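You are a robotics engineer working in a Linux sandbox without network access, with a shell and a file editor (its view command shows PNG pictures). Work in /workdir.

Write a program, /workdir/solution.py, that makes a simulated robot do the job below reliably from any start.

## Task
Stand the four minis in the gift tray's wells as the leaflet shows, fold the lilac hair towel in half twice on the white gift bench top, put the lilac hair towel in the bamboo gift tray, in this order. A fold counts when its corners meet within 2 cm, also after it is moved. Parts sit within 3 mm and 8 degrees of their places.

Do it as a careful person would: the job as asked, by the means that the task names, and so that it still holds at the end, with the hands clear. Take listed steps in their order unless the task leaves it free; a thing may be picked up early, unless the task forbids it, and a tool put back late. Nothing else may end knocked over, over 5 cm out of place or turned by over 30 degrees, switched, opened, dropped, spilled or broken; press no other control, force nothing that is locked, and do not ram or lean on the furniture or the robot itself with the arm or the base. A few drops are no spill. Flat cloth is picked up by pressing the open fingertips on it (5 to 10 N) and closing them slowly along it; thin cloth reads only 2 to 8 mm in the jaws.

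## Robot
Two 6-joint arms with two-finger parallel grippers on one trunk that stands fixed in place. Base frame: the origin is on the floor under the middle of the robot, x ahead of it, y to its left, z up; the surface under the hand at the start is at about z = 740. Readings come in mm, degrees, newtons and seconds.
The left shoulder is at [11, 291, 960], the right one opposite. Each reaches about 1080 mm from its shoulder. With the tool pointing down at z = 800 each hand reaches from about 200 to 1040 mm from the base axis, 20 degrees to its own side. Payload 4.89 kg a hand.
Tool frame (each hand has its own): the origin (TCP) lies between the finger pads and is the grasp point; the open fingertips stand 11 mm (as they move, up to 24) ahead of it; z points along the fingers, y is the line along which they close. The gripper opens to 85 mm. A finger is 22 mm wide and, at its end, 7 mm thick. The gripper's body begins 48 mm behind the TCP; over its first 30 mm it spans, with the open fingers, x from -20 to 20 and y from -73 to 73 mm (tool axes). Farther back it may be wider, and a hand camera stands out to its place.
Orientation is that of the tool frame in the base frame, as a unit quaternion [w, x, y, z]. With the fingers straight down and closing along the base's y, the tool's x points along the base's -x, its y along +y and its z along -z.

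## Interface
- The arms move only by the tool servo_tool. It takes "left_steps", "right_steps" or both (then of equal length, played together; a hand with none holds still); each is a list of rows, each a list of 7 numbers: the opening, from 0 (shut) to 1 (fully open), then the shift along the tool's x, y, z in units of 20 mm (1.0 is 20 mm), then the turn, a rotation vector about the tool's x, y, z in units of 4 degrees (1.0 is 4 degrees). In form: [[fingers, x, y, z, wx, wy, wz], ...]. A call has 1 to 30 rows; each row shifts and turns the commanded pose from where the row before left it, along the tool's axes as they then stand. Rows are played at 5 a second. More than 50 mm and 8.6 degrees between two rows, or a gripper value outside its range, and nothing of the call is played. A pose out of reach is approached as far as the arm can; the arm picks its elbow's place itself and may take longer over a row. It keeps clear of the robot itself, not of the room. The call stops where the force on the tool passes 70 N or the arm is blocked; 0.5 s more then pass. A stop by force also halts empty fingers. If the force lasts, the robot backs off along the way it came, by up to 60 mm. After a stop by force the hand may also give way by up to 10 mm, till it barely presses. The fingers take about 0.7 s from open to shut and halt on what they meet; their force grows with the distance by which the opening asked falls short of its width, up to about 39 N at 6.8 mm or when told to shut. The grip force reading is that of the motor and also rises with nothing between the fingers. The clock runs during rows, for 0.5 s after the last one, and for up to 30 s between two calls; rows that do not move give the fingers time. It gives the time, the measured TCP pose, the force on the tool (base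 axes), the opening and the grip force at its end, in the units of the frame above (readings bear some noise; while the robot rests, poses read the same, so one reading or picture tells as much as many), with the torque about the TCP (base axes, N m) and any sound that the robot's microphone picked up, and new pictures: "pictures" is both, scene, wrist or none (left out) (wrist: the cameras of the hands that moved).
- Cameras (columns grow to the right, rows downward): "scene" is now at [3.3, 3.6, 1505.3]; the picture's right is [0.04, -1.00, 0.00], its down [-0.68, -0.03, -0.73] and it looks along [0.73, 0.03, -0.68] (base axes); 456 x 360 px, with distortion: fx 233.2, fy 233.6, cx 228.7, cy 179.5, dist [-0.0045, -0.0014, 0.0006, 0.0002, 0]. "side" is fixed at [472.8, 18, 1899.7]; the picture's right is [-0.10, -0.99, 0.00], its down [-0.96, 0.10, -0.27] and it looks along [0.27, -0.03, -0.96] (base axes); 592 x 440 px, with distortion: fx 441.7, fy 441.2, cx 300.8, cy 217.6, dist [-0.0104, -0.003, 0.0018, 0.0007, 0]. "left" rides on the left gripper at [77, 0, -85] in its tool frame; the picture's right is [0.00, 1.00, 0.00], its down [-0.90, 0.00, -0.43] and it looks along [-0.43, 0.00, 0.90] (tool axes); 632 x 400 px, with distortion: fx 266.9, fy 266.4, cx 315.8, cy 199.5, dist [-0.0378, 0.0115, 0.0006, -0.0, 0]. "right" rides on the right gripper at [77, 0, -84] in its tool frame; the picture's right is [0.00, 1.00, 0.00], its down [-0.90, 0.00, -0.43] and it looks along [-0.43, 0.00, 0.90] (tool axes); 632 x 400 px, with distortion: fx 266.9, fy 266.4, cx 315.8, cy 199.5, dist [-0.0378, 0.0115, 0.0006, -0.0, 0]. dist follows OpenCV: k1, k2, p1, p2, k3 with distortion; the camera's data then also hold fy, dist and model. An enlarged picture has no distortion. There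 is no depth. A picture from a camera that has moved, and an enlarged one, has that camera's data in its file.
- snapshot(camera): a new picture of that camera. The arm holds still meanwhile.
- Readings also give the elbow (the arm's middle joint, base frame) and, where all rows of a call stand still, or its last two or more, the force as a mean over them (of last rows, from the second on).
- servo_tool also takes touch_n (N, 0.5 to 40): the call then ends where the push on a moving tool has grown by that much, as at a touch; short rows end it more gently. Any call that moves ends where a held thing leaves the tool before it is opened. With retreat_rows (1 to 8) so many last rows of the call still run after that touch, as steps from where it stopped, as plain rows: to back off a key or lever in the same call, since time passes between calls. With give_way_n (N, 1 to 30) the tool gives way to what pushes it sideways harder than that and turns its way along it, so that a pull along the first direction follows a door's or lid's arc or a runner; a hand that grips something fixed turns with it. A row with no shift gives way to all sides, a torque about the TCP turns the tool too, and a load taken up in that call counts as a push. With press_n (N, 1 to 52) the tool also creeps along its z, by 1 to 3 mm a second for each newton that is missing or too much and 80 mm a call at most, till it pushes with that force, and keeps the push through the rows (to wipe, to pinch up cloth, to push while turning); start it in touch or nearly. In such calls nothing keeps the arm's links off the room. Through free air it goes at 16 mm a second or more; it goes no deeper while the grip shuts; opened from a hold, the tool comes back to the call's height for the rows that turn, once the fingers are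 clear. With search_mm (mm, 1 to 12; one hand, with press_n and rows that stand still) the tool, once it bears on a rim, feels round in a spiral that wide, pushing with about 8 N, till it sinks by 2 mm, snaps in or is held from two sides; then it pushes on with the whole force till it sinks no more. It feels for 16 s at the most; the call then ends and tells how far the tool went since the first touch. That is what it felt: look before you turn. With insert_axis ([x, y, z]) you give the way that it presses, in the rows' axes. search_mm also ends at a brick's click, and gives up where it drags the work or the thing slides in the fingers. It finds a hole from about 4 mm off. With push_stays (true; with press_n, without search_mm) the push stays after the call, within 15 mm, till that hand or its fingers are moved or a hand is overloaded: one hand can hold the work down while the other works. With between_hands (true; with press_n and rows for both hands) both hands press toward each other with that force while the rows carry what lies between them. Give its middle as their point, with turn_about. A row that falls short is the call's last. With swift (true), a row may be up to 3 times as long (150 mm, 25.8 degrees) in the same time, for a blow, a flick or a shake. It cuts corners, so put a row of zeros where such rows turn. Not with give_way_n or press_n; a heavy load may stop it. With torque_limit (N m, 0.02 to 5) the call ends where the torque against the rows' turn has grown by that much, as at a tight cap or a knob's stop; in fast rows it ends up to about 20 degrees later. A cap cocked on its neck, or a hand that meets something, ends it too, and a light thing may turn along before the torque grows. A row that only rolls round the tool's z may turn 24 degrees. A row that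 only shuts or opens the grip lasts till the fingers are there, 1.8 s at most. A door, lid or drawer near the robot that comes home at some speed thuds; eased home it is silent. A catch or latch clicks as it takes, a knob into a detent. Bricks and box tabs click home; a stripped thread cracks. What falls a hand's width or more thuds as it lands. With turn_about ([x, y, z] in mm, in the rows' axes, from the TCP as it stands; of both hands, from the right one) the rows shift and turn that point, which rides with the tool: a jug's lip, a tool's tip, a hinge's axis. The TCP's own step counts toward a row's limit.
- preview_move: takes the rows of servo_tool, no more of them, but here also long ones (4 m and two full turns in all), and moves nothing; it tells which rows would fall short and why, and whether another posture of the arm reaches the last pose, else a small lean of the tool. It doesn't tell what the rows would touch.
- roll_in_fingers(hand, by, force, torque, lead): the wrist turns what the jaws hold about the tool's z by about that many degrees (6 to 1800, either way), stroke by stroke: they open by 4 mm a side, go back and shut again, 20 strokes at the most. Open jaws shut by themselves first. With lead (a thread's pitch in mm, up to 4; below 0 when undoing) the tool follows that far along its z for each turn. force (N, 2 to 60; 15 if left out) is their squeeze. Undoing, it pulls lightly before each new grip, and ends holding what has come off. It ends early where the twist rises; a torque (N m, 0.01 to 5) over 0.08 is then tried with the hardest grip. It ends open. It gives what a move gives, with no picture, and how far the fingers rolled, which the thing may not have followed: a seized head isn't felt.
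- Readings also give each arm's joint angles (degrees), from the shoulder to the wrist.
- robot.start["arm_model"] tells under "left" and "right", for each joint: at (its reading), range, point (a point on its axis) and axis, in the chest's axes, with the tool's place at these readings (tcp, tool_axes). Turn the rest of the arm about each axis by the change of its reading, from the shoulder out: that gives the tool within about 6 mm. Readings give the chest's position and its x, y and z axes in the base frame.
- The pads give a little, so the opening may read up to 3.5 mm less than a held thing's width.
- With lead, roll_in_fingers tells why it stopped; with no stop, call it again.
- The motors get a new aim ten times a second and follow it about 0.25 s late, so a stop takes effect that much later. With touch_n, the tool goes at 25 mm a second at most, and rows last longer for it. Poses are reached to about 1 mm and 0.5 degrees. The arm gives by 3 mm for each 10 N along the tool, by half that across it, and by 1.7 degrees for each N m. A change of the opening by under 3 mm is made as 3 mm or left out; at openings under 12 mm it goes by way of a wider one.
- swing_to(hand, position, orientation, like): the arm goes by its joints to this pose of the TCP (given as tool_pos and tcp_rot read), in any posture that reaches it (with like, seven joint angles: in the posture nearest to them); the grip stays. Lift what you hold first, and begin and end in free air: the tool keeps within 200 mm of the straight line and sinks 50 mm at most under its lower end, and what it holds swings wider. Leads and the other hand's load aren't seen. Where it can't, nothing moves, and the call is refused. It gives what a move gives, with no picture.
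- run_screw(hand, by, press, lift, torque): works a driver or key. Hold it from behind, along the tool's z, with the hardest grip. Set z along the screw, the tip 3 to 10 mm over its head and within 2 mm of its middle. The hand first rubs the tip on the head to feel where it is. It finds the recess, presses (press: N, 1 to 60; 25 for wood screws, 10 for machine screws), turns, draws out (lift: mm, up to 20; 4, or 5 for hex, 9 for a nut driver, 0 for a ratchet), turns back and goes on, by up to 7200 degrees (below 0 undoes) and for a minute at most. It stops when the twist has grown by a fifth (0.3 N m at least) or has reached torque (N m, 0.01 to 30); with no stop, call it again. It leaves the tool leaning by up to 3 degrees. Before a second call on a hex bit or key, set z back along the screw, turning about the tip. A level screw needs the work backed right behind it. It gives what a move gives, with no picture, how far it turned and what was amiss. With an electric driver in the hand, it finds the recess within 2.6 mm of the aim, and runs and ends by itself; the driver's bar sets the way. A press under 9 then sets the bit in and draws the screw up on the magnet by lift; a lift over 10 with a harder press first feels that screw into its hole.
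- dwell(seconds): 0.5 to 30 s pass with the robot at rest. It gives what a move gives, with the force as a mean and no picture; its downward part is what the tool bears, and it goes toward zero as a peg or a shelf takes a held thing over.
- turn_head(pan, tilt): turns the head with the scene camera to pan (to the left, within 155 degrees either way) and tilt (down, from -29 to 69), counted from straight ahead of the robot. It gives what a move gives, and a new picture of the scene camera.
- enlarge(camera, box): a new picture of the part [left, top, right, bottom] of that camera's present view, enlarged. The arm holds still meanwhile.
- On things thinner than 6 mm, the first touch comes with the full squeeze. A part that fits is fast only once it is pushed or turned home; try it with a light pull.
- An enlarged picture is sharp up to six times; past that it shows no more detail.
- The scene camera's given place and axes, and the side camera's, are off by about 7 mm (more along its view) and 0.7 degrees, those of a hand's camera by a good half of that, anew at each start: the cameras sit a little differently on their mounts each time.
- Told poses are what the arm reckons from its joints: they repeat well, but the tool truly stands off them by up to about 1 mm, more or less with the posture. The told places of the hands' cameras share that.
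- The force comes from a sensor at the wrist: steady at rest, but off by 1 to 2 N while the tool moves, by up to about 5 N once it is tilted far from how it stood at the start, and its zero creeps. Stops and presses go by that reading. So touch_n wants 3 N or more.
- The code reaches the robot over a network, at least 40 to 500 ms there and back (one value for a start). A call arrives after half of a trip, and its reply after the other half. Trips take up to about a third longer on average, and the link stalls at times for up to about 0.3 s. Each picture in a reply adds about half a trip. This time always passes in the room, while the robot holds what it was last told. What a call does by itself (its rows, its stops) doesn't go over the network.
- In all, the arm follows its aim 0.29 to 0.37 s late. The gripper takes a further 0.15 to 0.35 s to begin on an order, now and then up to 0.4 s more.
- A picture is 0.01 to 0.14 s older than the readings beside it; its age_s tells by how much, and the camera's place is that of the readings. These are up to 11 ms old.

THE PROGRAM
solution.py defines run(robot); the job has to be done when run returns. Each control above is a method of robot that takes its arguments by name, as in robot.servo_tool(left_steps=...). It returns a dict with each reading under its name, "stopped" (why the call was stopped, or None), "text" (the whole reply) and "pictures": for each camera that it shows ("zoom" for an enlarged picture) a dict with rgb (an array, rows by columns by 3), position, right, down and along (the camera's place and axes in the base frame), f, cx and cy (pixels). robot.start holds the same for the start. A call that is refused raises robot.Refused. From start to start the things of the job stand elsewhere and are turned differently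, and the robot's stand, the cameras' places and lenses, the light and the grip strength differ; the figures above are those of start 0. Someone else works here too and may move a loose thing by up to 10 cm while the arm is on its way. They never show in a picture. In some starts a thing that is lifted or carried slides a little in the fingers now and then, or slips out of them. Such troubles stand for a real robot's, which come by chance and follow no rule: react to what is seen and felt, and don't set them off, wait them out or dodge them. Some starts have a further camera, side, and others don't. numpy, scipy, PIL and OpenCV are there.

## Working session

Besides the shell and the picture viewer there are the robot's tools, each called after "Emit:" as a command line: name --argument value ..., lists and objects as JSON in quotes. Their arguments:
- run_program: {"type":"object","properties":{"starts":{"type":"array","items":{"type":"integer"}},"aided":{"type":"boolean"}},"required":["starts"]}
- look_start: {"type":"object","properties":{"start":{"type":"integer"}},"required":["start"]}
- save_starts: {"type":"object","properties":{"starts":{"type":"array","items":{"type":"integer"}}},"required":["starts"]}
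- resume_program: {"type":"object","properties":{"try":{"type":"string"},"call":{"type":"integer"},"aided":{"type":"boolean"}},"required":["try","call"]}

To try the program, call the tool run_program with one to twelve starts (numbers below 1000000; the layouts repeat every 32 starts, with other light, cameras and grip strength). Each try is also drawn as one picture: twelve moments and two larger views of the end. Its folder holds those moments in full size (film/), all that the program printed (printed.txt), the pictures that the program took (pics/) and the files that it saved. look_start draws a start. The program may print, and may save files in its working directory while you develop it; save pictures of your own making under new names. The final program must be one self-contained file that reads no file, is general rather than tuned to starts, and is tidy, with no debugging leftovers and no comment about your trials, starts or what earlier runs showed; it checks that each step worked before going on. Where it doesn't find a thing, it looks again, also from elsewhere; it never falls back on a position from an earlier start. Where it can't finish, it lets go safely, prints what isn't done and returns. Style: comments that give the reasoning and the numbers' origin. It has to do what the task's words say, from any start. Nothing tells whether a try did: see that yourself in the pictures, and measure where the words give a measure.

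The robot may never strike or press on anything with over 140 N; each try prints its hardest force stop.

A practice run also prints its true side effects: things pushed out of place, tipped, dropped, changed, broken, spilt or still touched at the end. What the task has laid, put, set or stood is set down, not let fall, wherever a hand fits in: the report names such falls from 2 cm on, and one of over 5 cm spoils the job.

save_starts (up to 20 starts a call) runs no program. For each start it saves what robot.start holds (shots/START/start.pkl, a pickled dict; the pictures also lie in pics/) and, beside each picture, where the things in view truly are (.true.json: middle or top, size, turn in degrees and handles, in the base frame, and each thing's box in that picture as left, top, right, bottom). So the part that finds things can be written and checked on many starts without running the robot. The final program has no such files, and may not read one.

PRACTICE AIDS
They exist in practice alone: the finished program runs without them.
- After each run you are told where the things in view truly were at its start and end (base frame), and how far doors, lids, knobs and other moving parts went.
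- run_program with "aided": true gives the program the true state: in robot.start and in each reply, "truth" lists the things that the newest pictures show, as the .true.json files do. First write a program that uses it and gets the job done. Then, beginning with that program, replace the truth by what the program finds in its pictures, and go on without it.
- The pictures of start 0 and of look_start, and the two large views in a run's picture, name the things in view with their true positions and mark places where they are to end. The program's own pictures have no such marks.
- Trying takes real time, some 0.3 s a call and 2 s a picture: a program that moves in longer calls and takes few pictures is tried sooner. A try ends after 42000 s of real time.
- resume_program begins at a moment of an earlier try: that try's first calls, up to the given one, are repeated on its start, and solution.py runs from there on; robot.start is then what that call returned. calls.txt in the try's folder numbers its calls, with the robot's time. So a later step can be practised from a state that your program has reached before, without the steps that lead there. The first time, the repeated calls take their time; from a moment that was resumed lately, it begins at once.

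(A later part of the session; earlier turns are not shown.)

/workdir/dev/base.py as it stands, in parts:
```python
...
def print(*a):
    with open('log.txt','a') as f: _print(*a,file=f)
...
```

Emit:
run_program --starts '[33,34,4,6,7,41,43,13,48,18,19,110]' --aided true

```text
start 33: the program crashed; ended at 3 s after 3 calls; force stops 0; side effects: none; picture: runs/012_start33/film.png
truly, at the start (base frame, mm): bamboo gift tray middle [819.0, -138.0, 756.0], turned -100.0 degrees; green mini shampoo bottle middle [895.0, -450.0, 784.0], turned -22.0 degrees; orange mini conditioner bottle middle [778.0, -382.0, 784.0], turned -43.0 degrees; brown mini hair oil bottle middle [698.0, -345.0, 774.0], turned -51.0 degrees; pink mini hair mask jar middle [945.0, -358.0, 763.0], turned -112.0 degrees; lilac hair towel middle [838.0, 326.0, 743.0], its own corners [[659.0, 135.0, 743.0], [947.0, 87.0, 743.0], [1020.0, 519.0, 743.0], [726.0, 566.0, 745.0]], 99% lying open; white gift bench top top [910.0, 100.0, 740.0], turned -90.0 degrees; bamboo gift tray top [825.0, -107.0, 746.0], turned -100.0 degrees
truly, at the end (base frame, mm): bamboo gift tray middle [819.0, -138.0, 756.0], turned -100.0 degrees; green mini shampoo bottle middle [895.0, -450.0, 784.0], turned -22.0 degrees; orange mini conditioner bottle middle [778.0, -382.0, 784.0], turned -43.0 degrees; brown mini hair oil bottle middle [698.0, -345.0, 774.0], turned -51.0 degrees; pink mini hair mask jar middle [945.0, -358.0, 763.0], turned -112.0 degrees; lilac hair towel middle [838.0, 326.0, 743.0], its own corners [[659.0, 135.0, 743.0], [947.0, 87.0, 743.0], [1020.0, 519.0, 743.0], [726.0, 566.0, 745.0]], 99% lying open; white gift bench top top [910.0, 100.0, 740.0],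 turned -90.0 degrees; bamboo gift tray top [825.0, -107.0, 746.0], turned -100.0 degrees
Traceback (most recent call last):
  File "solution.py", line 110, in run
    keep('leaflet',g.zoom('scene',[E+485,c[1]-35,873],220)['pictures']['zoom'])
                   ~~~~~~~~~~~~~~~~~~~~~~~~~~~~~~~~~~~~~~~^^^^^^^^^^^^
KeyError: 'pictures'

start 34: the program crashed; ended at 4 s after 3 calls; force stops 0; side effects: none; picture: runs/012_start34/film.png
truly, at the start (base frame, mm): bamboo gift tray middle [880.0, -323.0, 756.0], turned -179.0 degrees; green mini shampoo bottle middle [825.0, -618.0, 784.0], turned 72.0 degrees; orange mini conditioner bottle middle [754.0, -571.0, 784.0], turned -126.0 degrees; brown mini hair oil bottle middle [934.0, -571.0, 774.0], turned 179.0 degrees; pink mini hair mask jar middle [860.0, -541.0, 763.0], turned 100.0 degrees; lilac hair towel middle [880.0, 70.0, 743.0], its own corners [[698.0, -118.0, 743.0], [985.0, -171.0, 743.0], [1065.0, 260.0, 743.0], [771.0, 312.0, 745.0]], 99% lying open; white gift bench top top [960.0, -100.0, 740.0], turned -90.0 degrees; bamboo gift tray top [912.0, -322.0, 746.0], turned -179.0 degrees
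truly, at the end (base frame, mm): bamboo gift tray middle [880.0, -323.0, 756.0], turned -179.0 degrees; green mini shampoo bottle middle [825.0, -618.0, 784.0], turned 72.0 degrees; orange mini conditioner bottle middle [754.0, -571.0, 784.0], turned -126.0 degrees; brown mini hair oil bottle middle [934.0, -571.0, 774.0], turned 179.0 degrees; pink mini hair mask jar middle [860.0, -541.0, 763.0], turned 100.0 degrees; lilac hair towel middle [880.0, 70.0, 743.0], its own corners [[698.0, -118.0, 743.0], [985.0, -171.0, 743.0], [1065.0, 260.0, 743.0], [771.0, 312.0, 745.0]], 99% lying open; white gift bench top top [960.0, -100.0, 740.0], turned -90.0 degrees; bamboo gift tray top [912.0, -322.0, 746.0], turned -179.0 degrees
Traceback (most recent call last):
  File "solution.py", line 110, in run
    keep('leaflet',g.zoom('scene',[E+485,c[1]-35,873],220)['pictures']['zoom'])
                   ~~~~~~~~~~~~~~~~~~~~~~~~~~~~~~~~~~~~~~~^^^^^^^^^^^^
KeyError: 'pictures'

start 4: the program crashed; ended at 3 s after 3 calls; force stops 0; side effects: none; picture: runs/012_start4/film.png
truly, at the start (base frame, mm): bamboo gift tray middle [802.0, -175.0, 756.0], turned -89.0 degrees; green mini shampoo bottle middle [720.0, -432.0, 784.0], turned 107.0 degrees; orange mini conditioner bottle middle [626.0, -440.0, 784.0], turned 168.0 degrees; brown mini hair oil bottle middle [633.0, -258.0, 774.0], turned 172.0 degrees; pink mini hair mask jar middle [884.0, -466.0, 763.0], turned 173.0 degrees; lilac hair towel middle [859.0, 282.0, 743.0], its own corners [[689.0, 83.0, 743.0], [979.0, 48.0, 743.0], [1032.0, 483.0, 743.0], [735.0, 516.0, 745.0]], 99% lying open; white gift bench top top [910.0, 100.0, 740.0], turned -90.0 degrees; bamboo gift tray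 top [801.0, -144.0, 746.0], turned -89.0 degrees
truly, at the end (base frame, mm): bamboo gift tray middle [802.0, -175.0, 756.0], turned -89.0 degrees; green mini shampoo bottle middle [720.0, -432.0, 784.0], turned 107.0 degrees; orange mini conditioner bottle middle [626.0, -440.0, 784.0], turned 168.0 degrees; brown mini hair oil bottle middle [633.0, -258.0, 774.0], turned 172.0 degrees; pink mini hair mask jar middle [884.0, -466.0, 763.0], turned 173.0 degrees; lilac hair towel middle [859.0, 282.0, 743.0], its own corners [[689.0, 83.0, 743.0], [979.0, 48.0, 743.0], [1032.0, 483.0, 743.0], [735.0, 516.0, 745.0]], 99% lying open; white gift bench top top [910.0, 100.0, 740.0], turned -90.0 degrees; bamboo gift tray top [801.0, -144.0, 746.0], turned -89.0 degrees
Traceback (most recent call last):
  File "solution.py", line 110, in run
    keep('leaflet',g.zoom('scene',[E+485,c[1]-35,873],220)['pictures']['zoom'])
                   ~~~~~~~~~~~~~~~~~~~~~~~~~~~~~~~~~~~~~~~^^^^^^^^^^^^
KeyError: 'pictures'

start 6: the program crashed; ended at 3 s after 3 calls; force stops 0; side effects: none; picture: runs/012_start6/film.png
truly, at the start (base frame, mm): bamboo gift tray middle [821.0, -181.0, 756.0], turned -93.0 degrees; green mini shampoo bottle middle [623.0, -282.0, 784.0], turned -3.0 degrees; orange mini conditioner bottle middle [775.0, -387.0, 784.0], turned 29.0 degrees; brown mini hair oil bottle middle [871.0, -417.0, 774.0], turned 125.0 degrees; pink mini hair mask jar middle [678.0, -471.0, 763.0], turned -115.0 degrees; lilac hair towel middle [856.0, 314.0, 743.0], its own corners [[664.0, 136.0, 743.0], [947.0, 67.0, 743.0], [1052.0, 493.0, 743.0], [761.0, 561.0, 745.0]], 99% lying open; white gift bench top top [910.0, 100.0, 740.0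], turned -90.0 degrees; bamboo gift tray top [823.0, -150.0, 746.0], turned -93.0 degrees
truly, at the end (base frame, mm): bamboo gift tray middle [821.0, -181.0, 756.0], turned -93.0 degrees; green mini shampoo bottle middle [623.0, -282.0, 784.0], turned -3.0 degrees; orange mini conditioner bottle middle [775.0, -387.0, 784.0], turned 29.0 degrees; brown mini hair oil bottle middle [871.0, -417.0, 774.0], turned 125.0 degrees; pink mini hair mask jar middle [678.0, -471.0, 763.0], turned -115.0 degrees; lilac hair towel middle [856.0, 314.0, 743.0], its own corners [[664.0, 136.0, 743.0], [947.0, 67.0, 743.0], [1052.0, 493.0, 743.0], [761.0, 561.0, 745.0]], 99% lying open; white gift bench top top [910.0, 100.0, 740.0], turned -90.0 degrees; bamboo gift tray top [823.0, -150.0, 746.0], turned -93.0 degrees
Traceback (most recent call last):
  File "solution.py", line 110, in run
    keep('leaflet',g.zoom('scene',[E+485,c[1]-35,873],220)['pictures']['zoom'])
                   ~~~~~~~~~~~~~~~~~~~~~~~~~~~~~~~~~~~~~~~^^^^^^^^^^^^
KeyError: 'pictures'

start 7: the program crashed; ended at 3 s after 3 calls; force stops 0; side effects: none; picture: runs/012_start7/film.png
truly, at the start (base frame, mm): bamboo gift tray middle [790.0, -183.0, 756.0], turned -91.0 degrees; green mini shampoo bottle middle [658.0, -434.0, 784.0], turned 149.0 degrees; orange mini conditioner bottle middle [906.0, -366.0, 784.0], turned 152.0 degrees; brown mini hair oil bottle middle [955.0, -451.0, 774.0], turned 136.0 degrees; pink mini hair mask jar middle [885.0, -470.0, 763.0], turned 60.0 degrees; lilac hair towel middle [810.0, 273.0, 743.0], its own corners [[627.0, 86.0, 743.0], [914.0, 31.0, 743.0], [996.0, 462.0, 743.0], [702.0, 515.0, 745.0]], 99% lying open; white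 gift bench top top [910.0, 50.0, 740.0], turned -90.0 degrees; bamboo gift tray top [791.0, -152.0, 746.0], turned -91.0 degrees
truly, at the end (base frame, mm): bamboo gift tray middle [790.0, -183.0, 756.0], turned -91.0 degrees; green mini shampoo bottle middle [658.0, -434.0, 784.0], turned 149.0 degrees; orange mini conditioner bottle middle [906.0, -366.0, 784.0], turned 152.0 degrees; brown mini hair oil bottle middle [955.0, -451.0, 774.0], turned 136.0 degrees; pink mini hair mask jar middle [885.0, -470.0, 763.0], turned 60.0 degrees; lilac hair towel middle [810.0, 273.0, 743.0], its own corners [[627.0, 86.0, 743.0], [914.0, 31.0, 743.0], [996.0, 462.0, 743.0], [702.0, 515.0, 745.0]], 99% lying open; white gift bench top top [910.0, 50.0, 740.0], turned -90.0 degrees; bamboo gift tray top [791.0, -152.0, 746.0], turned -91.0 degrees
Traceback (most recent call last):
  File "solution.py", line 110, in run
    keep('leaflet',g.zoom('scene',[E+485,c[1]-35,873],220)['pictures']['zoom'])
                   ~~~~~~~~~~~~~~~~~~~~~~~~~~~~~~~~~~~~~~~^^^^^^^^^^^^
KeyError: 'pictures'

start 41: the program crashed; ended at 4 s after 3 calls; force stops 0; side effects: none; picture: runs/012_start41/film.png
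truly, at the start (base frame, mm): bamboo gift tray middle [837.0, -249.0, 756.0], turned -89.0 degrees; green mini shampoo bottle middle [693.0, -441.0, 784.0], turned 82.0 degrees; orange mini conditioner bottle middle [665.0, -387.0, 784.0], turned -174.0 degrees; brown mini hair oil bottle middle [850.0, -450.0, 774.0], turned 77.0 degrees; pink mini hair mask jar middle [926.0, -436.0, 763.0], turned -16.0 degrees; lilac hair towel middle [880.0, 218.0, 743.0], its own corners [[777.0, -23.0, 743.0], [1064.0, 30.0, 743.0], [986.0, 461.0, 743.0], [692.0, 405.0, 745.0]], 99% lying open; white gift bench top top [910.0, 0.0, 740.0], turned -90.0 degrees; bamboo gift tray top [837.0, -218.0, 746.0], turned -89.0 degrees
truly, at the end (base frame, mm): bamboo gift tray middle [837.0, -249.0, 756.0], turned -89.0 degrees; green mini shampoo bottle middle [693.0, -441.0, 784.0], turned 82.0 degrees; orange mini conditioner bottle middle [665.0, -387.0, 784.0], turned -174.0 degrees; brown mini hair oil bottle middle [850.0, -450.0, 774.0], turned 77.0 degrees; pink mini hair mask jar middle [926.0, -436.0, 763.0], turned -16.0 degrees; lilac hair towel middle [880.0, 218.0, 743.0], its own corners [[777.0, -23.0, 743.0], [1064.0, 30.0, 743.0], [986.0, 461.0, 743.0], [692.0, 405.0, 745.0]], 99% lying open; white gift bench top top [910.0, 0.0, 740.0], turned -90.0 degrees; bamboo gift tray top [837.0, -218.0, 746.0], turned -89.0 degrees
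Traceback (most recent call last):
  File "solution.py", line 110, in run
    keep('leaflet',g.zoom('scene',[E+485,c[1]-35,873],220)['pictures']['zoom'])
                   ~~~~~~~~~~~~~~~~~~~~~~~~~~~~~~~~~~~~~~~^^^^^^^^^^^^
KeyError: 'pictures'

start 43: the program crashed; ended at 4 s after 3 calls; force stops 0; side effects: none; picture: runs/012_start43/film.png
truly, at the start (base frame, mm): bamboo gift tray middle [826.0, -246.0, 756.0], turned -92.0 degrees; green mini shampoo bottle middle [771.0, -533.0, 784.0], turned -178.0 degrees; orange mini conditioner bottle middle [762.0, -428.0, 784.0], turned 160.0 degrees; brown mini hair oil bottle middle [647.0, -385.0, 774.0], turned -66.0 degrees; pink mini hair mask jar middle [853.0, -501.0, 763.0], turned -60.0 degrees; lilac hair towel middle [871.0, 233.0, 743.0], its own corners [[696.0, 38.0, 743.0], [985.0, -4.0, 743.0], [1049.0, 430.0, 743.0], [754.0, 471.0, 745.0]], 99% lying open; white gift bench top top [910.0, 0.0, 740.0], turned -90.0 degrees; bamboo gift tray top [828.0, -215.0, 746.0], turned -92.0 degrees
truly, at the end (base frame, mm): bamboo gift tray middle [826.0, -246.0, 756.0], turned -92.0 degrees; green mini shampoo bottle middle [771.0, -533.0, 784.0], turned -178.0 degrees; orange mini conditioner bottle middle [762.0, -428.0, 784.0], turned 160.0 degrees; brown mini hair oil bottle middle [647.0, -385.0, 774.0], turned -66.0 degrees; pink mini hair mask jar middle [853.0, -501.0, 763.0], turned -60.0 degrees; lilac hair towel middle [871.0, 233.0, 743.0], its own corners [[696.0, 38.0, 743.0], [985.0, -4.0, 743.0], [1049.0, 430.0, 743.0], [754.0, 471.0, 745.0]], 99% lying open; white gift bench top top [910.0, 0.0, 740.0], turned -90.0 degrees; bamboo gift tray top [828.0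, -215.0, 746.0], turned -92.0 degrees
Traceback (most recent call last):
  File "solution.py", line 110, in run
    keep('leaflet',g.zoom('scene',[E+485,c[1]-35,873],220)['pictures']['zoom'])
                   ~~~~~~~~~~~~~~~~~~~~~~~~~~~~~~~~~~~~~~~^^^^^^^^^^^^
KeyError: 'pictures'

start 13: the program crashed; ended at 4 s after 3 calls; force stops 0; side effects: none; picture: runs/012_start13/film.png
truly, at the start (base frame, mm): bamboo gift tray middle [771.0, -119.0, 756.0], turned -95.0 degrees; green mini shampoo bottle middle [834.0, -462.0, 784.0], turned -9.0 degrees; orange mini conditioner bottle middle [899.0, -328.0, 784.0], turned 165.0 degrees; brown mini hair oil bottle middle [704.0, -365.0, 774.0], turned 76.0 degrees; pink mini hair mask jar middle [830.0, -371.0, 763.0], turned 115.0 degrees; lilac hair towel middle [890.0, 277.0, 743.0], its own corners [[708.0, 89.0, 743.0], [995.0, 35.0, 743.0], [1076.0, 466.0, 743.0], [782.0, 519.0, 745.0]], 99% lying open; white gift bench top top [910.0, 100.0, 740.0], turned -90.0 degrees; bamboo gift tray top [773.0, -87.0, 746.0], turned -95.0 degrees
truly, at the end (base frame, mm): bamboo gift tray middle [771.0, -119.0, 756.0], turned -95.0 degrees; green mini shampoo bottle middle [834.0, -462.0, 784.0], turned -9.0 degrees; orange mini conditioner bottle middle [899.0, -328.0, 784.0], turned 165.0 degrees; brown mini hair oil bottle middle [704.0, -365.0, 774.0], turned 76.0 degrees; pink mini hair mask jar middle [830.0, -371.0, 763.0], turned 115.0 degrees; lilac hair towel middle [890.0, 277.0, 743.0], its own corners [[708.0, 89.0, 743.0], [995.0, 35.0, 743.0], [1076.0, 466.0, 743.0], [782.0, 519.0, 745.0]], 99% lying open; white gift bench top top [910.0, 100.0, 740.0], turned -90.0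 degrees; bamboo gift tray top [773.0, -87.0, 746.0], turned -95.0 degrees
Traceback (most recent call last):
  File "solution.py", line 110, in run
    keep('leaflet',g.zoom('scene',[E+485,c[1]-35,873],220)['pictures']['zoom'])
                   ~~~~~~~~~~~~~~~~~~~~~~~~~~~~~~~~~~~~~~~^^^^^^^^^^^^
KeyError: 'pictures'

start 48: the program crashed; ended at 3 s after 3 calls; force stops 0; side effects: none; picture: runs/012_start48/film.png
truly, at the start (base frame, mm): bamboo gift tray middle [809.0, -225.0, 756.0], turned 90.0 degrees; green mini shampoo bottle middle [828.0, -513.0, 784.0], turned -34.0 degrees; orange mini conditioner bottle middle [693.0, -501.0, 784.0], turned 90.0 degrees; brown mini hair oil bottle middle [957.0, -425.0, 774.0], turned 5.0 degrees; pink mini hair mask jar middle [814.0, -429.0, 763.0], turned 78.0 degrees; lilac hair towel middle [859.0, 237.0, 743.0], its own corners [[689.0, 38.0, 743.0], [978.0, 3.0, 743.0], [1033.0, 438.0, 743.0], [736.0, 472.0, 745.0]], 99% lying open; white gift bench top top [960.0, 0.0, 740.0], turned -90.0 degrees; bamboo gift tray top [809.0, -257.0, 746.0], turned 90.0 degrees
truly, at the end (base frame, mm): bamboo gift tray middle [809.0, -225.0, 756.0], turned 90.0 degrees; green mini shampoo bottle middle [828.0, -513.0, 784.0], turned -34.0 degrees; orange mini conditioner bottle middle [693.0, -501.0, 784.0], turned 90.0 degrees; brown mini hair oil bottle middle [957.0, -425.0, 774.0], turned 5.0 degrees; pink mini hair mask jar middle [814.0, -429.0, 763.0], turned 78.0 degrees; lilac hair towel middle [859.0, 237.0, 743.0], its own corners [[689.0, 38.0, 743.0], [978.0, 3.0, 743.0], [1033.0, 438.0, 743.0], [736.0, 472.0, 745.0]], 99% lying open; white gift bench top top [960.0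, 0.0, 740.0], turned -90.0 degrees; bamboo gift tray top [809.0, -257.0, 746.0], turned 90.0 degrees
Traceback (most recent call last):
  File "solution.py", line 110, in run
    keep('leaflet',g.zoom('scene',[E+485,c[1]-35,873],220)['pictures']['zoom'])
                   ~~~~~~~~~~~~~~~~~~~~~~~~~~~~~~~~~~~~~~~^^^^^^^^^^^^
KeyError: 'pictures'

start 18: the program crashed; ended at 4 s after 3 calls; force stops 0; side effects: none; picture: runs/012_start18/film.png
truly, at the start (base frame, mm): bamboo gift tray middle [763.0, -226.0, 756.0], turned -86.0 degrees; green mini shampoo bottle middle [747.0, -417.0, 784.0], turned -96.0 degrees; orange mini conditioner bottle middle [823.0, -441.0, 784.0], turned -109.0 degrees; brown mini hair oil bottle middle [947.0, -458.0, 774.0], turned 20.0 degrees; pink mini hair mask jar middle [676.0, -512.0, 763.0], turned -119.0 degrees; lilac hair towel middle [861.0, 212.0, 743.0], its own corners [[644.0, 65.0, 743.0], [915.0, -45.0, 743.0], [1081.0, 360.0, 743.0], [804.0, 471.0, 745.0]], 99% lying open; white gift bench top top [910.0, 0.0, 740.0], turned -90.0 degrees; bamboo gift tray top [760.0, -195.0, 746.0], turned -86.0 degrees
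truly, at the end (base frame, mm): bamboo gift tray middle [763.0, -226.0, 756.0], turned -86.0 degrees; green mini shampoo bottle middle [747.0, -417.0, 784.0], turned -96.0 degrees; orange mini conditioner bottle middle [823.0, -441.0, 784.0], turned -109.0 degrees; brown mini hair oil bottle middle [947.0, -458.0, 774.0], turned 20.0 degrees; pink mini hair mask jar middle [676.0, -512.0, 763.0], turned -119.0 degrees; lilac hair towel middle [861.0, 212.0, 743.0], its own corners [[644.0, 65.0, 743.0], [915.0, -45.0, 743.0], [1081.0, 360.0, 743.0], [804.0, 471.0, 745.0]], 99% lying open; white gift bench top top [910.0, 0.0, 740.0], turned -90.0 degrees; bamboo gift tray top [760.0, -195.0, 746.0], turned -86.0 degrees
Traceback (most recent call last):
  File "solution.py", line 110, in run
    keep('leaflet',g.zoom('scene',[E+485,c[1]-35,873],220)['pictures']['zoom'])
                   ~~~~~~~~~~~~~~~~~~~~~~~~~~~~~~~~~~~~~~~^^^^^^^^^^^^
KeyError: 'pictures'

start 19: the program crashed; ended at 4 s after 3 calls; force stops 0; side effects: none; picture: runs/012_start19/film.png
truly, at the start (base frame, mm): bamboo gift tray middle [816.0, -275.0, 756.0], turned -92.0 degrees; green mini shampoo bottle middle [920.0, -478.0, 784.0], turned -94.0 degrees; orange mini conditioner bottle middle [836.0, -491.0, 784.0], turned -64.0 degrees; brown mini hair oil bottle middle [782.0, -591.0, 774.0], turned 155.0 degrees; pink mini hair mask jar middle [691.0, -588.0, 763.0], turned -82.0 degrees; lilac hair towel middle [840.0, 191.0, 743.0], its own corners [[709.0, -35.0, 743.0], [1000.0, -18.0, 743.0], [974.0, 420.0, 743.0], [676.0, 399.0, 745.0]], 99% lying open; white gift bench top top [910.0, -50.0, 740.0], turned -90.0 degrees; bamboo gift tray top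 [818.0, -244.0, 746.0], turned -92.0 degrees
truly, at the end (base frame, mm): bamboo gift tray middle [816.0, -275.0, 756.0], turned -92.0 degrees; green mini shampoo bottle middle [920.0, -478.0, 784.0], turned -94.0 degrees; orange mini conditioner bottle middle [836.0, -491.0, 784.0], turned -64.0 degrees; brown mini hair oil bottle middle [782.0, -591.0, 774.0], turned 155.0 degrees; pink mini hair mask jar middle [691.0, -588.0, 763.0], turned -82.0 degrees; lilac hair towel middle [840.0, 191.0, 743.0], its own corners [[709.0, -35.0, 743.0], [1000.0, -18.0, 743.0], [974.0, 420.0, 743.0], [676.0, 399.0, 745.0]], 99% lying open; white gift bench top top [910.0, -50.0, 740.0], turned -90.0 degrees; bamboo gift tray top [818.0, -244.0, 746.0], turned -92.0 degrees
Traceback (most recent call last):
  File "solution.py", line 110, in run
    keep('leaflet',g.zoom('scene',[E+485,c[1]-35,873],220)['pictures']['zoom'])
                   ~~~~~~~~~~~~~~~~~~~~~~~~~~~~~~~~~~~~~~~^^^^^^^^^^^^
KeyError: 'pictures'

start 110: the program crashed; ended at 4 s after 3 calls; force stops 0; side effects: none; picture: runs/012_start110/film.png
truly, at the start (base frame, mm): bamboo gift tray middle [788.0, -113.0, 756.0], turned -89.0 degrees; green mini shampoo bottle middle [852.0, -365.0, 784.0], turned 55.0 degrees; orange mini conditioner bottle middle [786.0, -410.0, 784.0], turned -116.0 degrees; brown mini hair oil bottle middle [741.0, -324.0, 774.0], turned 116.0 degrees; pink mini hair mask jar middle [673.0, -324.0, 763.0], turned -108.0 degrees; lilac hair towel middle [842.0, 342.0, 743.0], its own corners [[661.0, 153.0, 743.0], [948.0, 101.0, 743.0], [1026.0, 533.0, 743.0], [732.0, 583.0, 745.0]], 99% lying open; white gift bench top top [910.0, 100.0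, 740.0], turned -90.0 degrees; bamboo gift tray top [787.0, -82.0, 746.0], turned -89.0 degrees
truly, at the end (base frame, mm): bamboo gift tray middle [788.0, -113.0, 756.0], turned -89.0 degrees; green mini shampoo bottle middle [852.0, -365.0, 784.0], turned 55.0 degrees; orange mini conditioner bottle middle [786.0, -410.0, 784.0], turned -116.0 degrees; brown mini hair oil bottle middle [741.0, -324.0, 774.0], turned 116.0 degrees; pink mini hair mask jar middle [673.0, -324.0, 763.0], turned -108.0 degrees; lilac hair towel middle [842.0, 342.0, 743.0], its own corners [[661.0, 153.0, 743.0], [948.0, 101.0, 743.0], [1026.0, 533.0, 743.0], [732.0, 583.0, 745.0]], 99% lying open; white gift bench top top [910.0, 100.0, 740.0], turned -90.0 degrees; bamboo gift tray top [787.0, -82.0, 746.0], turned -89.0 degrees
Traceback (most recent call last):
  File "solution.py", line 110, in run
    keep('leaflet',g.zoom('scene',[E+485,c[1]-35,873],220)['pictures']['zoom'])
                   ~~~~~~~~~~~~~~~~~~~~~~~~~~~~~~~~~~~~~~~^^^^^^^^^^^^
KeyError: 'pictures'
```

```bash
cd /workdir && sed -i "s/\['pictures'\]\['zoom'\])/)/" dev/c1.py && grep -n zoom dev/c1.py && cat dev/base.py dev/c1.py > solution.py; python -c "import solution"
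```

```text
8:        keep('leaflet',g.zoom('scene',[E+485,c[1]-35,873],220))
9:        keep('ztray',g.zoom('scene',c-[0,130,0],340))
10:        keep('ztowel',g.zoom('scene',g.truth['lilac hair towel']['centre'],340))
```

Emit:
run_program --starts '[33]' --aided true

```text
start 33: the program ran to its end; ended at 27 s after 13 calls; force stops 0; side effects: none; picture: runs/013_start33/film.png
truly, at the start (base frame, mm): bamboo gift tray middle [819.0, -138.0, 756.0], turned -100.0 degrees; green mini shampoo bottle middle [895.0, -450.0, 784.0], turned -22.0 degrees; orange mini conditioner bottle middle [778.0, -382.0, 784.0], turned -43.0 degrees; brown mini hair oil bottle middle [698.0, -345.0, 774.0], turned -51.0 degrees; pink mini hair mask jar middle [945.0, -358.0, 763.0], turned -112.0 degrees; lilac hair towel middle [838.0, 326.0, 743.0], its own corners [[659.0, 135.0, 743.0], [947.0, 87.0, 743.0], [1020.0, 519.0, 743.0], [726.0, 566.0, 745.0]], 99% lying open; white gift bench top top [910.0, 100.0, 740.0], turned -90.0 degrees; bamboo gift tray top [825.0, -107.0, 746.0], turned -100.0 degrees
truly, at the end (base frame, mm): bamboo gift tray middle [819.0, -138.0, 756.0], turned -100.0 degrees; green mini shampoo bottle middle [895.0, -450.0, 784.0], turned -22.0 degrees; orange mini conditioner bottle middle [778.0, -382.0, 784.0], turned -43.0 degrees; brown mini hair oil bottle middle [698.0, -345.0, 774.0], turned -51.0 degrees; pink mini hair mask jar middle [945.0, -358.0, 763.0], turned -112.0 degrees; lilac hair towel middle [838.0, 326.0, 743.0], its own corners [[659.0, 135.0, 743.0], [947.0, 87.0, 743.0], [1020.0, 519.0, 743.0], [726.0, 566.0, 745.0]], 99% lying open; white gift bench top top [910.0, 100.0, 740.0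], turned -90.0 degrees; bamboo gift tray top [825.0, -107.0, 746.0], turned -100.0 degrees; gift set leaflet middle [1090.0, -217.0, 873.0], turned -90.0 degrees
```

```bash
cd /workdir && python - <<'EOF'
import pickle,cv2,numpy as np
D,T=pickle.load(open('runs/013_start33/data.pkl','rb'))
ims=[]
for tag,p,_,_ in D[1:]:
    im=np.zeros((400,632,3),np.uint8); a=p['rgb'][...,::-1]; im[:a.shape[0],:a.shape[1]]=a; cv2.putText(im,tag,(2,12),0,.5,(0,255,255)); ims.append(im)
ims=[ims[i] for i in (0,1,3,4,6,7,8,9,10)]
cv2.imwrite('scratch/m.png',np.vstack([np.hstack(ims[i:i+3]) for i in (0,3,6)]))
print(T.get('gift set leaflet'))
EOF
```

```text
{'name': 'gift set leaflet', 'centre': [1090.0, -217.0, 873.0], 'size': [420.0, 193.0, 265.0], 'yaw': -90.0, 'tilt': 0, 'foot_top_z': [740.0, 1005.0]}
```

View /workdir/scratch/m.png

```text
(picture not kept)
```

```bash
cd /workdir && sed -i "s/c\[1\]-35,873\],220/c[1]-55,873],270/" dev/c1.py && cat dev/base.py dev/c1.py > solution.py; python -c "import solution"
```

```text
(no output)
```

Emit:
run_program --starts '[34,4,6,7,41,13,48,18,19]' --aided true

```text
start 34: the program ran to its end; ended at 31 s after 13 calls; force stops 0; side effects: none; picture: runs/014_start34/film.png
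truly, at the start (base frame, mm): bamboo gift tray middle [880.0, -323.0, 756.0], turned -179.0 degrees; green mini shampoo bottle middle [825.0, -618.0, 784.0], turned 72.0 degrees; orange mini conditioner bottle middle [754.0, -571.0, 784.0], turned -126.0 degrees; brown mini hair oil bottle middle [934.0, -571.0, 774.0], turned 179.0 degrees; pink mini hair mask jar middle [860.0, -541.0, 763.0], turned 100.0 degrees; lilac hair towel middle [880.0, 70.0, 743.0], its own corners [[698.0, -118.0, 743.0], [985.0, -171.0, 743.0], [1065.0, 260.0, 743.0], [771.0, 312.0, 745.0]], 99% lying open; white gift bench top top [960.0, -100.0, 740.0], turned -90.0 degrees; bamboo gift tray top [912.0, -322.0, 746.0], turned -179.0 degrees
truly, at the end (base frame, mm): bamboo gift tray middle [880.0, -323.0, 756.0], turned -179.0 degrees; green mini shampoo bottle middle [825.0, -618.0, 784.0], turned 72.0 degrees; orange mini conditioner bottle middle [754.0, -571.0, 784.0], turned -126.0 degrees; brown mini hair oil bottle middle [934.0, -571.0, 774.0], turned 179.0 degrees; pink mini hair mask jar middle [860.0, -541.0, 763.0], turned 100.0 degrees; lilac hair towel middle [880.0, 70.0, 743.0], its own corners [[698.0, -118.0, 743.0], [985.0, -171.0, 743.0], [1065.0, 260.0, 743.0], [771.0, 312.0, 745.0]], 99% lying open; white gift bench top top [960.0, -100.0, 740.0], turned -90.0 degrees; bamboo gift tray top [912.0, -322.0, 746.0], turned -179.0 degrees; gift set leaflet middle [1135.0, -350.0, 873.0], turned -91.0 degrees

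start 4: the program ran to its end; ended at 29 s after 13 calls; force stops 0; side effects: none; picture: runs/014_start4/film.png
truly, at the start (base frame, mm): bamboo gift tray middle [802.0, -175.0, 756.0], turned -89.0 degrees; green mini shampoo bottle middle [720.0, -432.0, 784.0], turned 107.0 degrees; orange mini conditioner bottle middle [626.0, -440.0, 784.0], turned 168.0 degrees; brown mini hair oil bottle middle [633.0, -258.0, 774.0], turned 172.0 degrees; pink mini hair mask jar middle [884.0, -466.0, 763.0], turned 173.0 degrees; lilac hair towel middle [859.0, 282.0, 743.0], its own corners [[689.0, 83.0, 743.0], [979.0, 48.0, 743.0], [1032.0, 483.0, 743.0], [735.0, 516.0, 745.0]], 99% lying open; white gift bench top top [910.0, 100.0, 740.0], turned -90.0 degrees; bamboo gift tray top [801.0, -144.0, 746.0], turned -89.0 degrees
truly, at the end (base frame, mm): bamboo gift tray middle [802.0, -175.0, 756.0], turned -89.0 degrees; green mini shampoo bottle middle [720.0, -432.0, 784.0], turned 107.0 degrees; orange mini conditioner bottle middle [626.0, -440.0, 784.0], turned 168.0 degrees; brown mini hair oil bottle middle [633.0, -258.0, 774.0], turned 172.0 degrees; pink mini hair mask jar middle [884.0, -466.0, 763.0], turned 173.0 degrees; lilac hair towel middle [859.0, 282.0, 743.0], its own corners [[689.0, 83.0, 743.0], [979.0, 48.0, 743.0], [1032.0, 483.0, 743.0], [735.0, 516.0, 745.0]], 99% lying open; white gift bench top top [910.0, 100.0, 740.0], turned -90.0 degrees; bamboo gift tray top [801.0, -144.0, 746.0], turned -89.0 degrees; gift set leaflet middle [1091.0, -212.0, 873.0], turned -93.0 degrees

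start 6: the program ran to its end; ended at 27 s after 13 calls; force stops 0; side effects: none; picture: runs/014_start6/film.png
truly, at the start (base frame, mm): bamboo gift tray middle [821.0, -181.0, 756.0], turned -93.0 degrees; green mini shampoo bottle middle [623.0, -282.0, 784.0], turned -3.0 degrees; orange mini conditioner bottle middle [775.0, -387.0, 784.0], turned 29.0 degrees; brown mini hair oil bottle middle [871.0, -417.0, 774.0], turned 125.0 degrees; pink mini hair mask jar middle [678.0, -471.0, 763.0], turned -115.0 degrees; lilac hair towel middle [856.0, 314.0, 743.0], its own corners [[664.0, 136.0, 743.0], [947.0, 67.0, 743.0], [1052.0, 493.0, 743.0], [761.0, 561.0, 745.0]], 99% lying open; white gift bench top top [910.0, 100.0, 740.0], turned -90.0 degrees; bamboo gift tray top [823.0, -150.0, 746.0], turned -93.0 degrees
truly, at the end (base frame, mm): bamboo gift tray middle [821.0, -181.0, 756.0], turned -93.0 degrees; green mini shampoo bottle middle [623.0, -282.0, 784.0], turned -3.0 degrees; orange mini conditioner bottle middle [775.0, -387.0, 784.0], turned 29.0 degrees; brown mini hair oil bottle middle [871.0, -417.0, 774.0], turned 125.0 degrees; pink mini hair mask jar middle [678.0, -471.0, 763.0], turned -115.0 degrees; lilac hair towel middle [856.0, 314.0, 743.0], its own corners [[664.0, 136.0, 743.0], [947.0, 67.0, 743.0], [1052.0, 493.0, 743.0], [761.0, 561.0, 745.0]], 99% lying open; white gift bench top top [910.0, 100.0, 740.0], turned -90.0 degrees; bamboo gift tray top [823.0, -150.0, 746.0], turned -93.0 degrees

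start 7: the program ran to its end; ended at 26 s after 13 calls; force stops 0; side effects: none; picture: runs/014_start7/film.png
truly, at the start (base frame, mm): bamboo gift tray middle [790.0, -183.0, 756.0], turned -91.0 degrees; green mini shampoo bottle middle [658.0, -434.0, 784.0], turned 149.0 degrees; orange mini conditioner bottle middle [906.0, -366.0, 784.0], turned 152.0 degrees; brown mini hair oil bottle middle [955.0, -451.0, 774.0], turned 136.0 degrees; pink mini hair mask jar middle [885.0, -470.0, 763.0], turned 60.0 degrees; lilac hair towel middle [810.0, 273.0, 743.0], its own corners [[627.0, 86.0, 743.0], [914.0, 31.0, 743.0], [996.0, 462.0, 743.0], [702.0, 515.0, 745.0]], 99% lying open; white gift bench top top [910.0, 50.0, 740.0], turned -90.0 degrees; bamboo gift tray top [791.0, -152.0, 746.0], turned -91.0 degrees
truly, at the end (base frame, mm): bamboo gift tray middle [790.0, -183.0, 756.0], turned -91.0 degrees; green mini shampoo bottle middle [658.0, -434.0, 784.0], turned 149.0 degrees; orange mini conditioner bottle middle [906.0, -366.0, 784.0], turned 152.0 degrees; brown mini hair oil bottle middle [955.0, -451.0, 774.0], turned 136.0 degrees; pink mini hair mask jar middle [885.0, -470.0, 763.0], turned 60.0 degrees; lilac hair towel middle [810.0, 273.0, 743.0], its own corners [[627.0, 86.0, 743.0], [914.0, 31.0, 743.0], [996.0, 462.0, 743.0], [702.0, 515.0, 745.0]], 99% lying open; white gift bench top top [910.0, 50.0, 740.0], turned -90.0 degrees; bamboo gift tray top [791.0, -152.0, 746.0], turned -91.0 degrees; gift set leaflet middle [1091.0, -306.0, 873.0], turned -92.0 degrees

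start 41: the program ran to its end; ended at 33 s after 13 calls; force stops 0; side effects: none; picture: runs/014_start41/film.png
truly, at the start (base frame, mm): bamboo gift tray middle [837.0, -249.0, 756.0], turned -89.0 degrees; green mini shampoo bottle middle [693.0, -441.0, 784.0], turned 82.0 degrees; orange mini conditioner bottle middle [665.0, -387.0, 784.0], turned -174.0 degrees; brown mini hair oil bottle middle [850.0, -450.0, 774.0], turned 77.0 degrees; pink mini hair mask jar middle [926.0, -436.0, 763.0], turned -16.0 degrees; lilac hair towel middle [880.0, 218.0, 743.0], its own corners [[777.0, -23.0, 743.0], [1064.0, 30.0, 743.0], [986.0, 461.0, 743.0], [692.0, 405.0, 745.0]], 99% lying open; white gift bench top top [910.0, 0.0, 740.0], turned -90.0 degrees; bamboo gift tray top [837.0, -218.0, 746.0], turned -89.0 degrees
truly, at the end (base frame, mm): bamboo gift tray middle [837.0, -249.0, 756.0], turned -89.0 degrees; green mini shampoo bottle middle [693.0, -441.0, 784.0], turned 82.0 degrees; orange mini conditioner bottle middle [665.0, -387.0, 784.0], turned -174.0 degrees; brown mini hair oil bottle middle [850.0, -450.0, 774.0], turned 77.0 degrees; pink mini hair mask jar middle [926.0, -436.0, 763.0], turned -16.0 degrees; lilac hair towel middle [880.0, 218.0, 743.0], its own corners [[777.0, -23.0, 743.0], [1064.0, 30.0, 743.0], [986.0, 461.0, 743.0], [692.0, 405.0, 745.0]], 99% lying open; white gift bench top top [910.0, 0.0, 740.0], turned -90.0 degrees; bamboo gift tray top [837.0, -218.0, 746.0], turned -89.0 degrees; gift set leaflet middle [1095.0, -242.0, 873.0], turned -92.0 degrees

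start 13: the program ran to its end; ended at 30 s after 13 calls; force stops 0; side effects: none; picture: runs/014_start13/film.png
truly, at the start (base frame, mm): bamboo gift tray middle [771.0, -119.0, 756.0], turned -95.0 degrees; green mini shampoo bottle middle [834.0, -462.0, 784.0], turned -9.0 degrees; orange mini conditioner bottle middle [899.0, -328.0, 784.0], turned 165.0 degrees; brown mini hair oil bottle middle [704.0, -365.0, 774.0], turned 76.0 degrees; pink mini hair mask jar middle [830.0, -371.0, 763.0], turned 115.0 degrees; lilac hair towel middle [890.0, 277.0, 743.0], its own corners [[708.0, 89.0, 743.0], [995.0, 35.0, 743.0], [1076.0, 466.0, 743.0], [782.0, 519.0, 745.0]], 99% lying open; white gift bench top top [910.0, 100.0, 740.0], turned -90.0 degrees; bamboo gift tray top [773.0, -87.0, 746.0], turned -95.0 degrees
truly, at the end (base frame, mm): bamboo gift tray middle [771.0, -119.0, 756.0], turned -95.0 degrees; green mini shampoo bottle middle [834.0, -462.0, 784.0], turned -9.0 degrees; orange mini conditioner bottle middle [899.0, -328.0, 784.0], turned 165.0 degrees; brown mini hair oil bottle middle [704.0, -365.0, 774.0], turned 76.0 degrees; pink mini hair mask jar middle [830.0, -371.0, 763.0], turned 115.0 degrees; lilac hair towel middle [890.0, 277.0, 743.0], its own corners [[708.0, 89.0, 743.0], [995.0, 35.0, 743.0], [1076.0, 466.0, 743.0], [782.0, 519.0, 745.0]], 99% lying open; white gift bench top top [910.0, 100.0, 740.0], turned -90.0 degrees; bamboo gift tray top [773.0, -87.0, 746.0], turned -95.0 degrees; gift set leaflet middle [1069.0, -243.0, 873.0], turned -81.0 degrees

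start 48: the program ran to its end; ended at 31 s after 13 calls; force stops 0; side effects: none; picture: runs/014_start48/film.png
truly, at the start (base frame, mm): bamboo gift tray middle [809.0, -225.0, 756.0], turned 90.0 degrees; green mini shampoo bottle middle [828.0, -513.0, 784.0], turned -34.0 degrees; orange mini conditioner bottle middle [693.0, -501.0, 784.0], turned 90.0 degrees; brown mini hair oil bottle middle [957.0, -425.0, 774.0], turned 5.0 degrees; pink mini hair mask jar middle [814.0, -429.0, 763.0], turned 78.0 degrees; lilac hair towel middle [859.0, 237.0, 743.0], its own corners [[689.0, 38.0, 743.0], [978.0, 3.0, 743.0], [1033.0, 438.0, 743.0], [736.0, 472.0, 745.0]], 99% lying open; white gift bench top top [960.0, 0.0, 740.0], turned -90.0 degrees; bamboo gift tray top [809.0, -257.0, 746.0], turned 90.0 degrees
truly, at the end (base frame, mm): bamboo gift tray middle [809.0, -225.0, 756.0], turned 90.0 degrees; green mini shampoo bottle middle [828.0, -513.0, 784.0], turned -34.0 degrees; orange mini conditioner bottle middle [693.0, -501.0, 784.0], turned 90.0 degrees; brown mini hair oil bottle middle [957.0, -425.0, 774.0], turned 5.0 degrees; pink mini hair mask jar middle [814.0, -429.0, 763.0], turned 78.0 degrees; lilac hair towel middle [859.0, 237.0, 743.0], its own corners [[689.0, 38.0, 743.0], [978.0, 3.0, 743.0], [1033.0, 438.0, 743.0], [736.0, 472.0, 745.0]], 99% lying open; white gift bench top top [960.0, 0.0, 740.0], turned -90.0 degrees; bamboo gift tray top [809.0, -257.0, 746.0], turned 90.0 degrees; gift set leaflet middle [1118.0, -321.0, 873.0], turned -85.0 degrees

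start 18: the program ran to its end; ended at 33 s after 13 calls; force stops 0; side effects: none; picture: runs/014_start18/film.png
truly, at the start (base frame, mm): bamboo gift tray middle [763.0, -226.0, 756.0], turned -86.0 degrees; green mini shampoo bottle middle [747.0, -417.0, 784.0], turned -96.0 degrees; orange mini conditioner bottle middle [823.0, -441.0, 784.0], turned -109.0 degrees; brown mini hair oil bottle middle [947.0, -458.0, 774.0], turned 20.0 degrees; pink mini hair mask jar middle [676.0, -512.0, 763.0], turned -119.0 degrees; lilac hair towel middle [861.0, 212.0, 743.0], its own corners [[644.0, 65.0, 743.0], [915.0, -45.0, 743.0], [1081.0, 360.0, 743.0], [804.0, 471.0, 745.0]], 99% lying open; white gift bench top top [910.0, 0.0, 740.0], turned -90.0 degrees; bamboo gift tray top [760.0, -195.0, 746.0], turned -86.0 degrees
truly, at the end (base frame, mm): bamboo gift tray middle [763.0, -226.0, 756.0], turned -86.0 degrees; green mini shampoo bottle middle [747.0, -417.0, 784.0], turned -96.0 degrees; orange mini conditioner bottle middle [823.0, -441.0, 784.0], turned -109.0 degrees; brown mini hair oil bottle middle [947.0, -458.0, 774.0], turned 20.0 degrees; pink mini hair mask jar middle [676.0, -512.0, 763.0], turned -119.0 degrees; lilac hair towel middle [861.0, 212.0, 743.0], its own corners [[644.0, 65.0, 743.0], [915.0, -45.0, 743.0], [1081.0, 360.0, 743.0], [804.0, 471.0, 745.0]], 99% lying open; white gift bench top top [910.0, 0.0, 740.0], turned -90.0 degrees; bamboo gift tray top [760.0, -195.0, 746.0], turned -86.0 degrees

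start 19: the program ran to its end; ended at 29 s after 13 calls; force stops 0; side effects: none; picture: runs/014_start19/film.png
truly, at the start (base frame, mm): bamboo gift tray middle [816.0, -275.0, 756.0], turned -92.0 degrees; green mini shampoo bottle middle [920.0, -478.0, 784.0], turned -94.0 degrees; orange mini conditioner bottle middle [836.0, -491.0, 784.0], turned -64.0 degrees; brown mini hair oil bottle middle [782.0, -591.0, 774.0], turned 155.0 degrees; pink mini hair mask jar middle [691.0, -588.0, 763.0], turned -82.0 degrees; lilac hair towel middle [840.0, 191.0, 743.0], its own corners [[709.0, -35.0, 743.0], [1000.0, -18.0, 743.0], [974.0, 420.0, 743.0], [676.0, 399.0, 745.0]], 99% lying open; white gift bench top top [910.0, -50.0, 740.0], turned -90.0 degrees; bamboo gift tray top [818.0, -244.0, 746.0], turned -92.0 degrees
truly, at the end (base frame, mm): bamboo gift tray middle [816.0, -275.0, 756.0], turned -92.0 degrees; green mini shampoo bottle middle [920.0, -478.0, 784.0], turned -94.0 degrees; orange mini conditioner bottle middle [836.0, -491.0, 784.0], turned -64.0 degrees; brown mini hair oil bottle middle [782.0, -591.0, 774.0], turned 155.0 degrees; pink mini hair mask jar middle [691.0, -588.0, 763.0], turned -82.0 degrees; lilac hair towel middle [840.0, 191.0, 743.0], its own corners [[709.0, -35.0, 743.0], [1000.0, -18.0, 743.0], [974.0, 420.0, 743.0], [676.0, 399.0, 745.0]], 99% lying open; white gift bench top top [910.0, -50.0, 740.0], turned -90.0 degrees; bamboo gift tray top [818.0, -244.0, 746.0], turned -92.0 degrees
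```

```bash
cd /workdir && cp -r runs/013_start33 runs/014_start33 2>/dev/null; python - <<'EOF'
import pickle,cv2,numpy as np,glob
ims=[]
for f in sorted(glob.glob('runs/014_*/data.pkl')):
    D,T=pickle.load(open(f,'rb')); im=D[1][1]['rgb'][...,::-1].copy(); cv2.putText(im,f[9:-9],(2,12),0,.5,(0,255,255)); ims.append(im); print(f,len(D))
ims=[i for k,i in enumerate(ims) if k!=3]
cv2.imwrite('scratch/m.png',np.vstack([np.hstack(ims[i:i+3]) for i in (0,3,6)]))
EOF
```

```text
runs/014_start13/data.pkl 12
runs/014_start18/data.pkl 12
runs/014_start19/data.pkl 12
runs/014_start33/data.pkl 12
runs/014_start34/data.pkl 12
runs/014_start4/data.pkl 12
runs/014_start41/data.pkl 12
runs/014_start48/data.pkl 12
runs/014_start6/data.pkl 12
runs/014_start7/data.pkl 12
```

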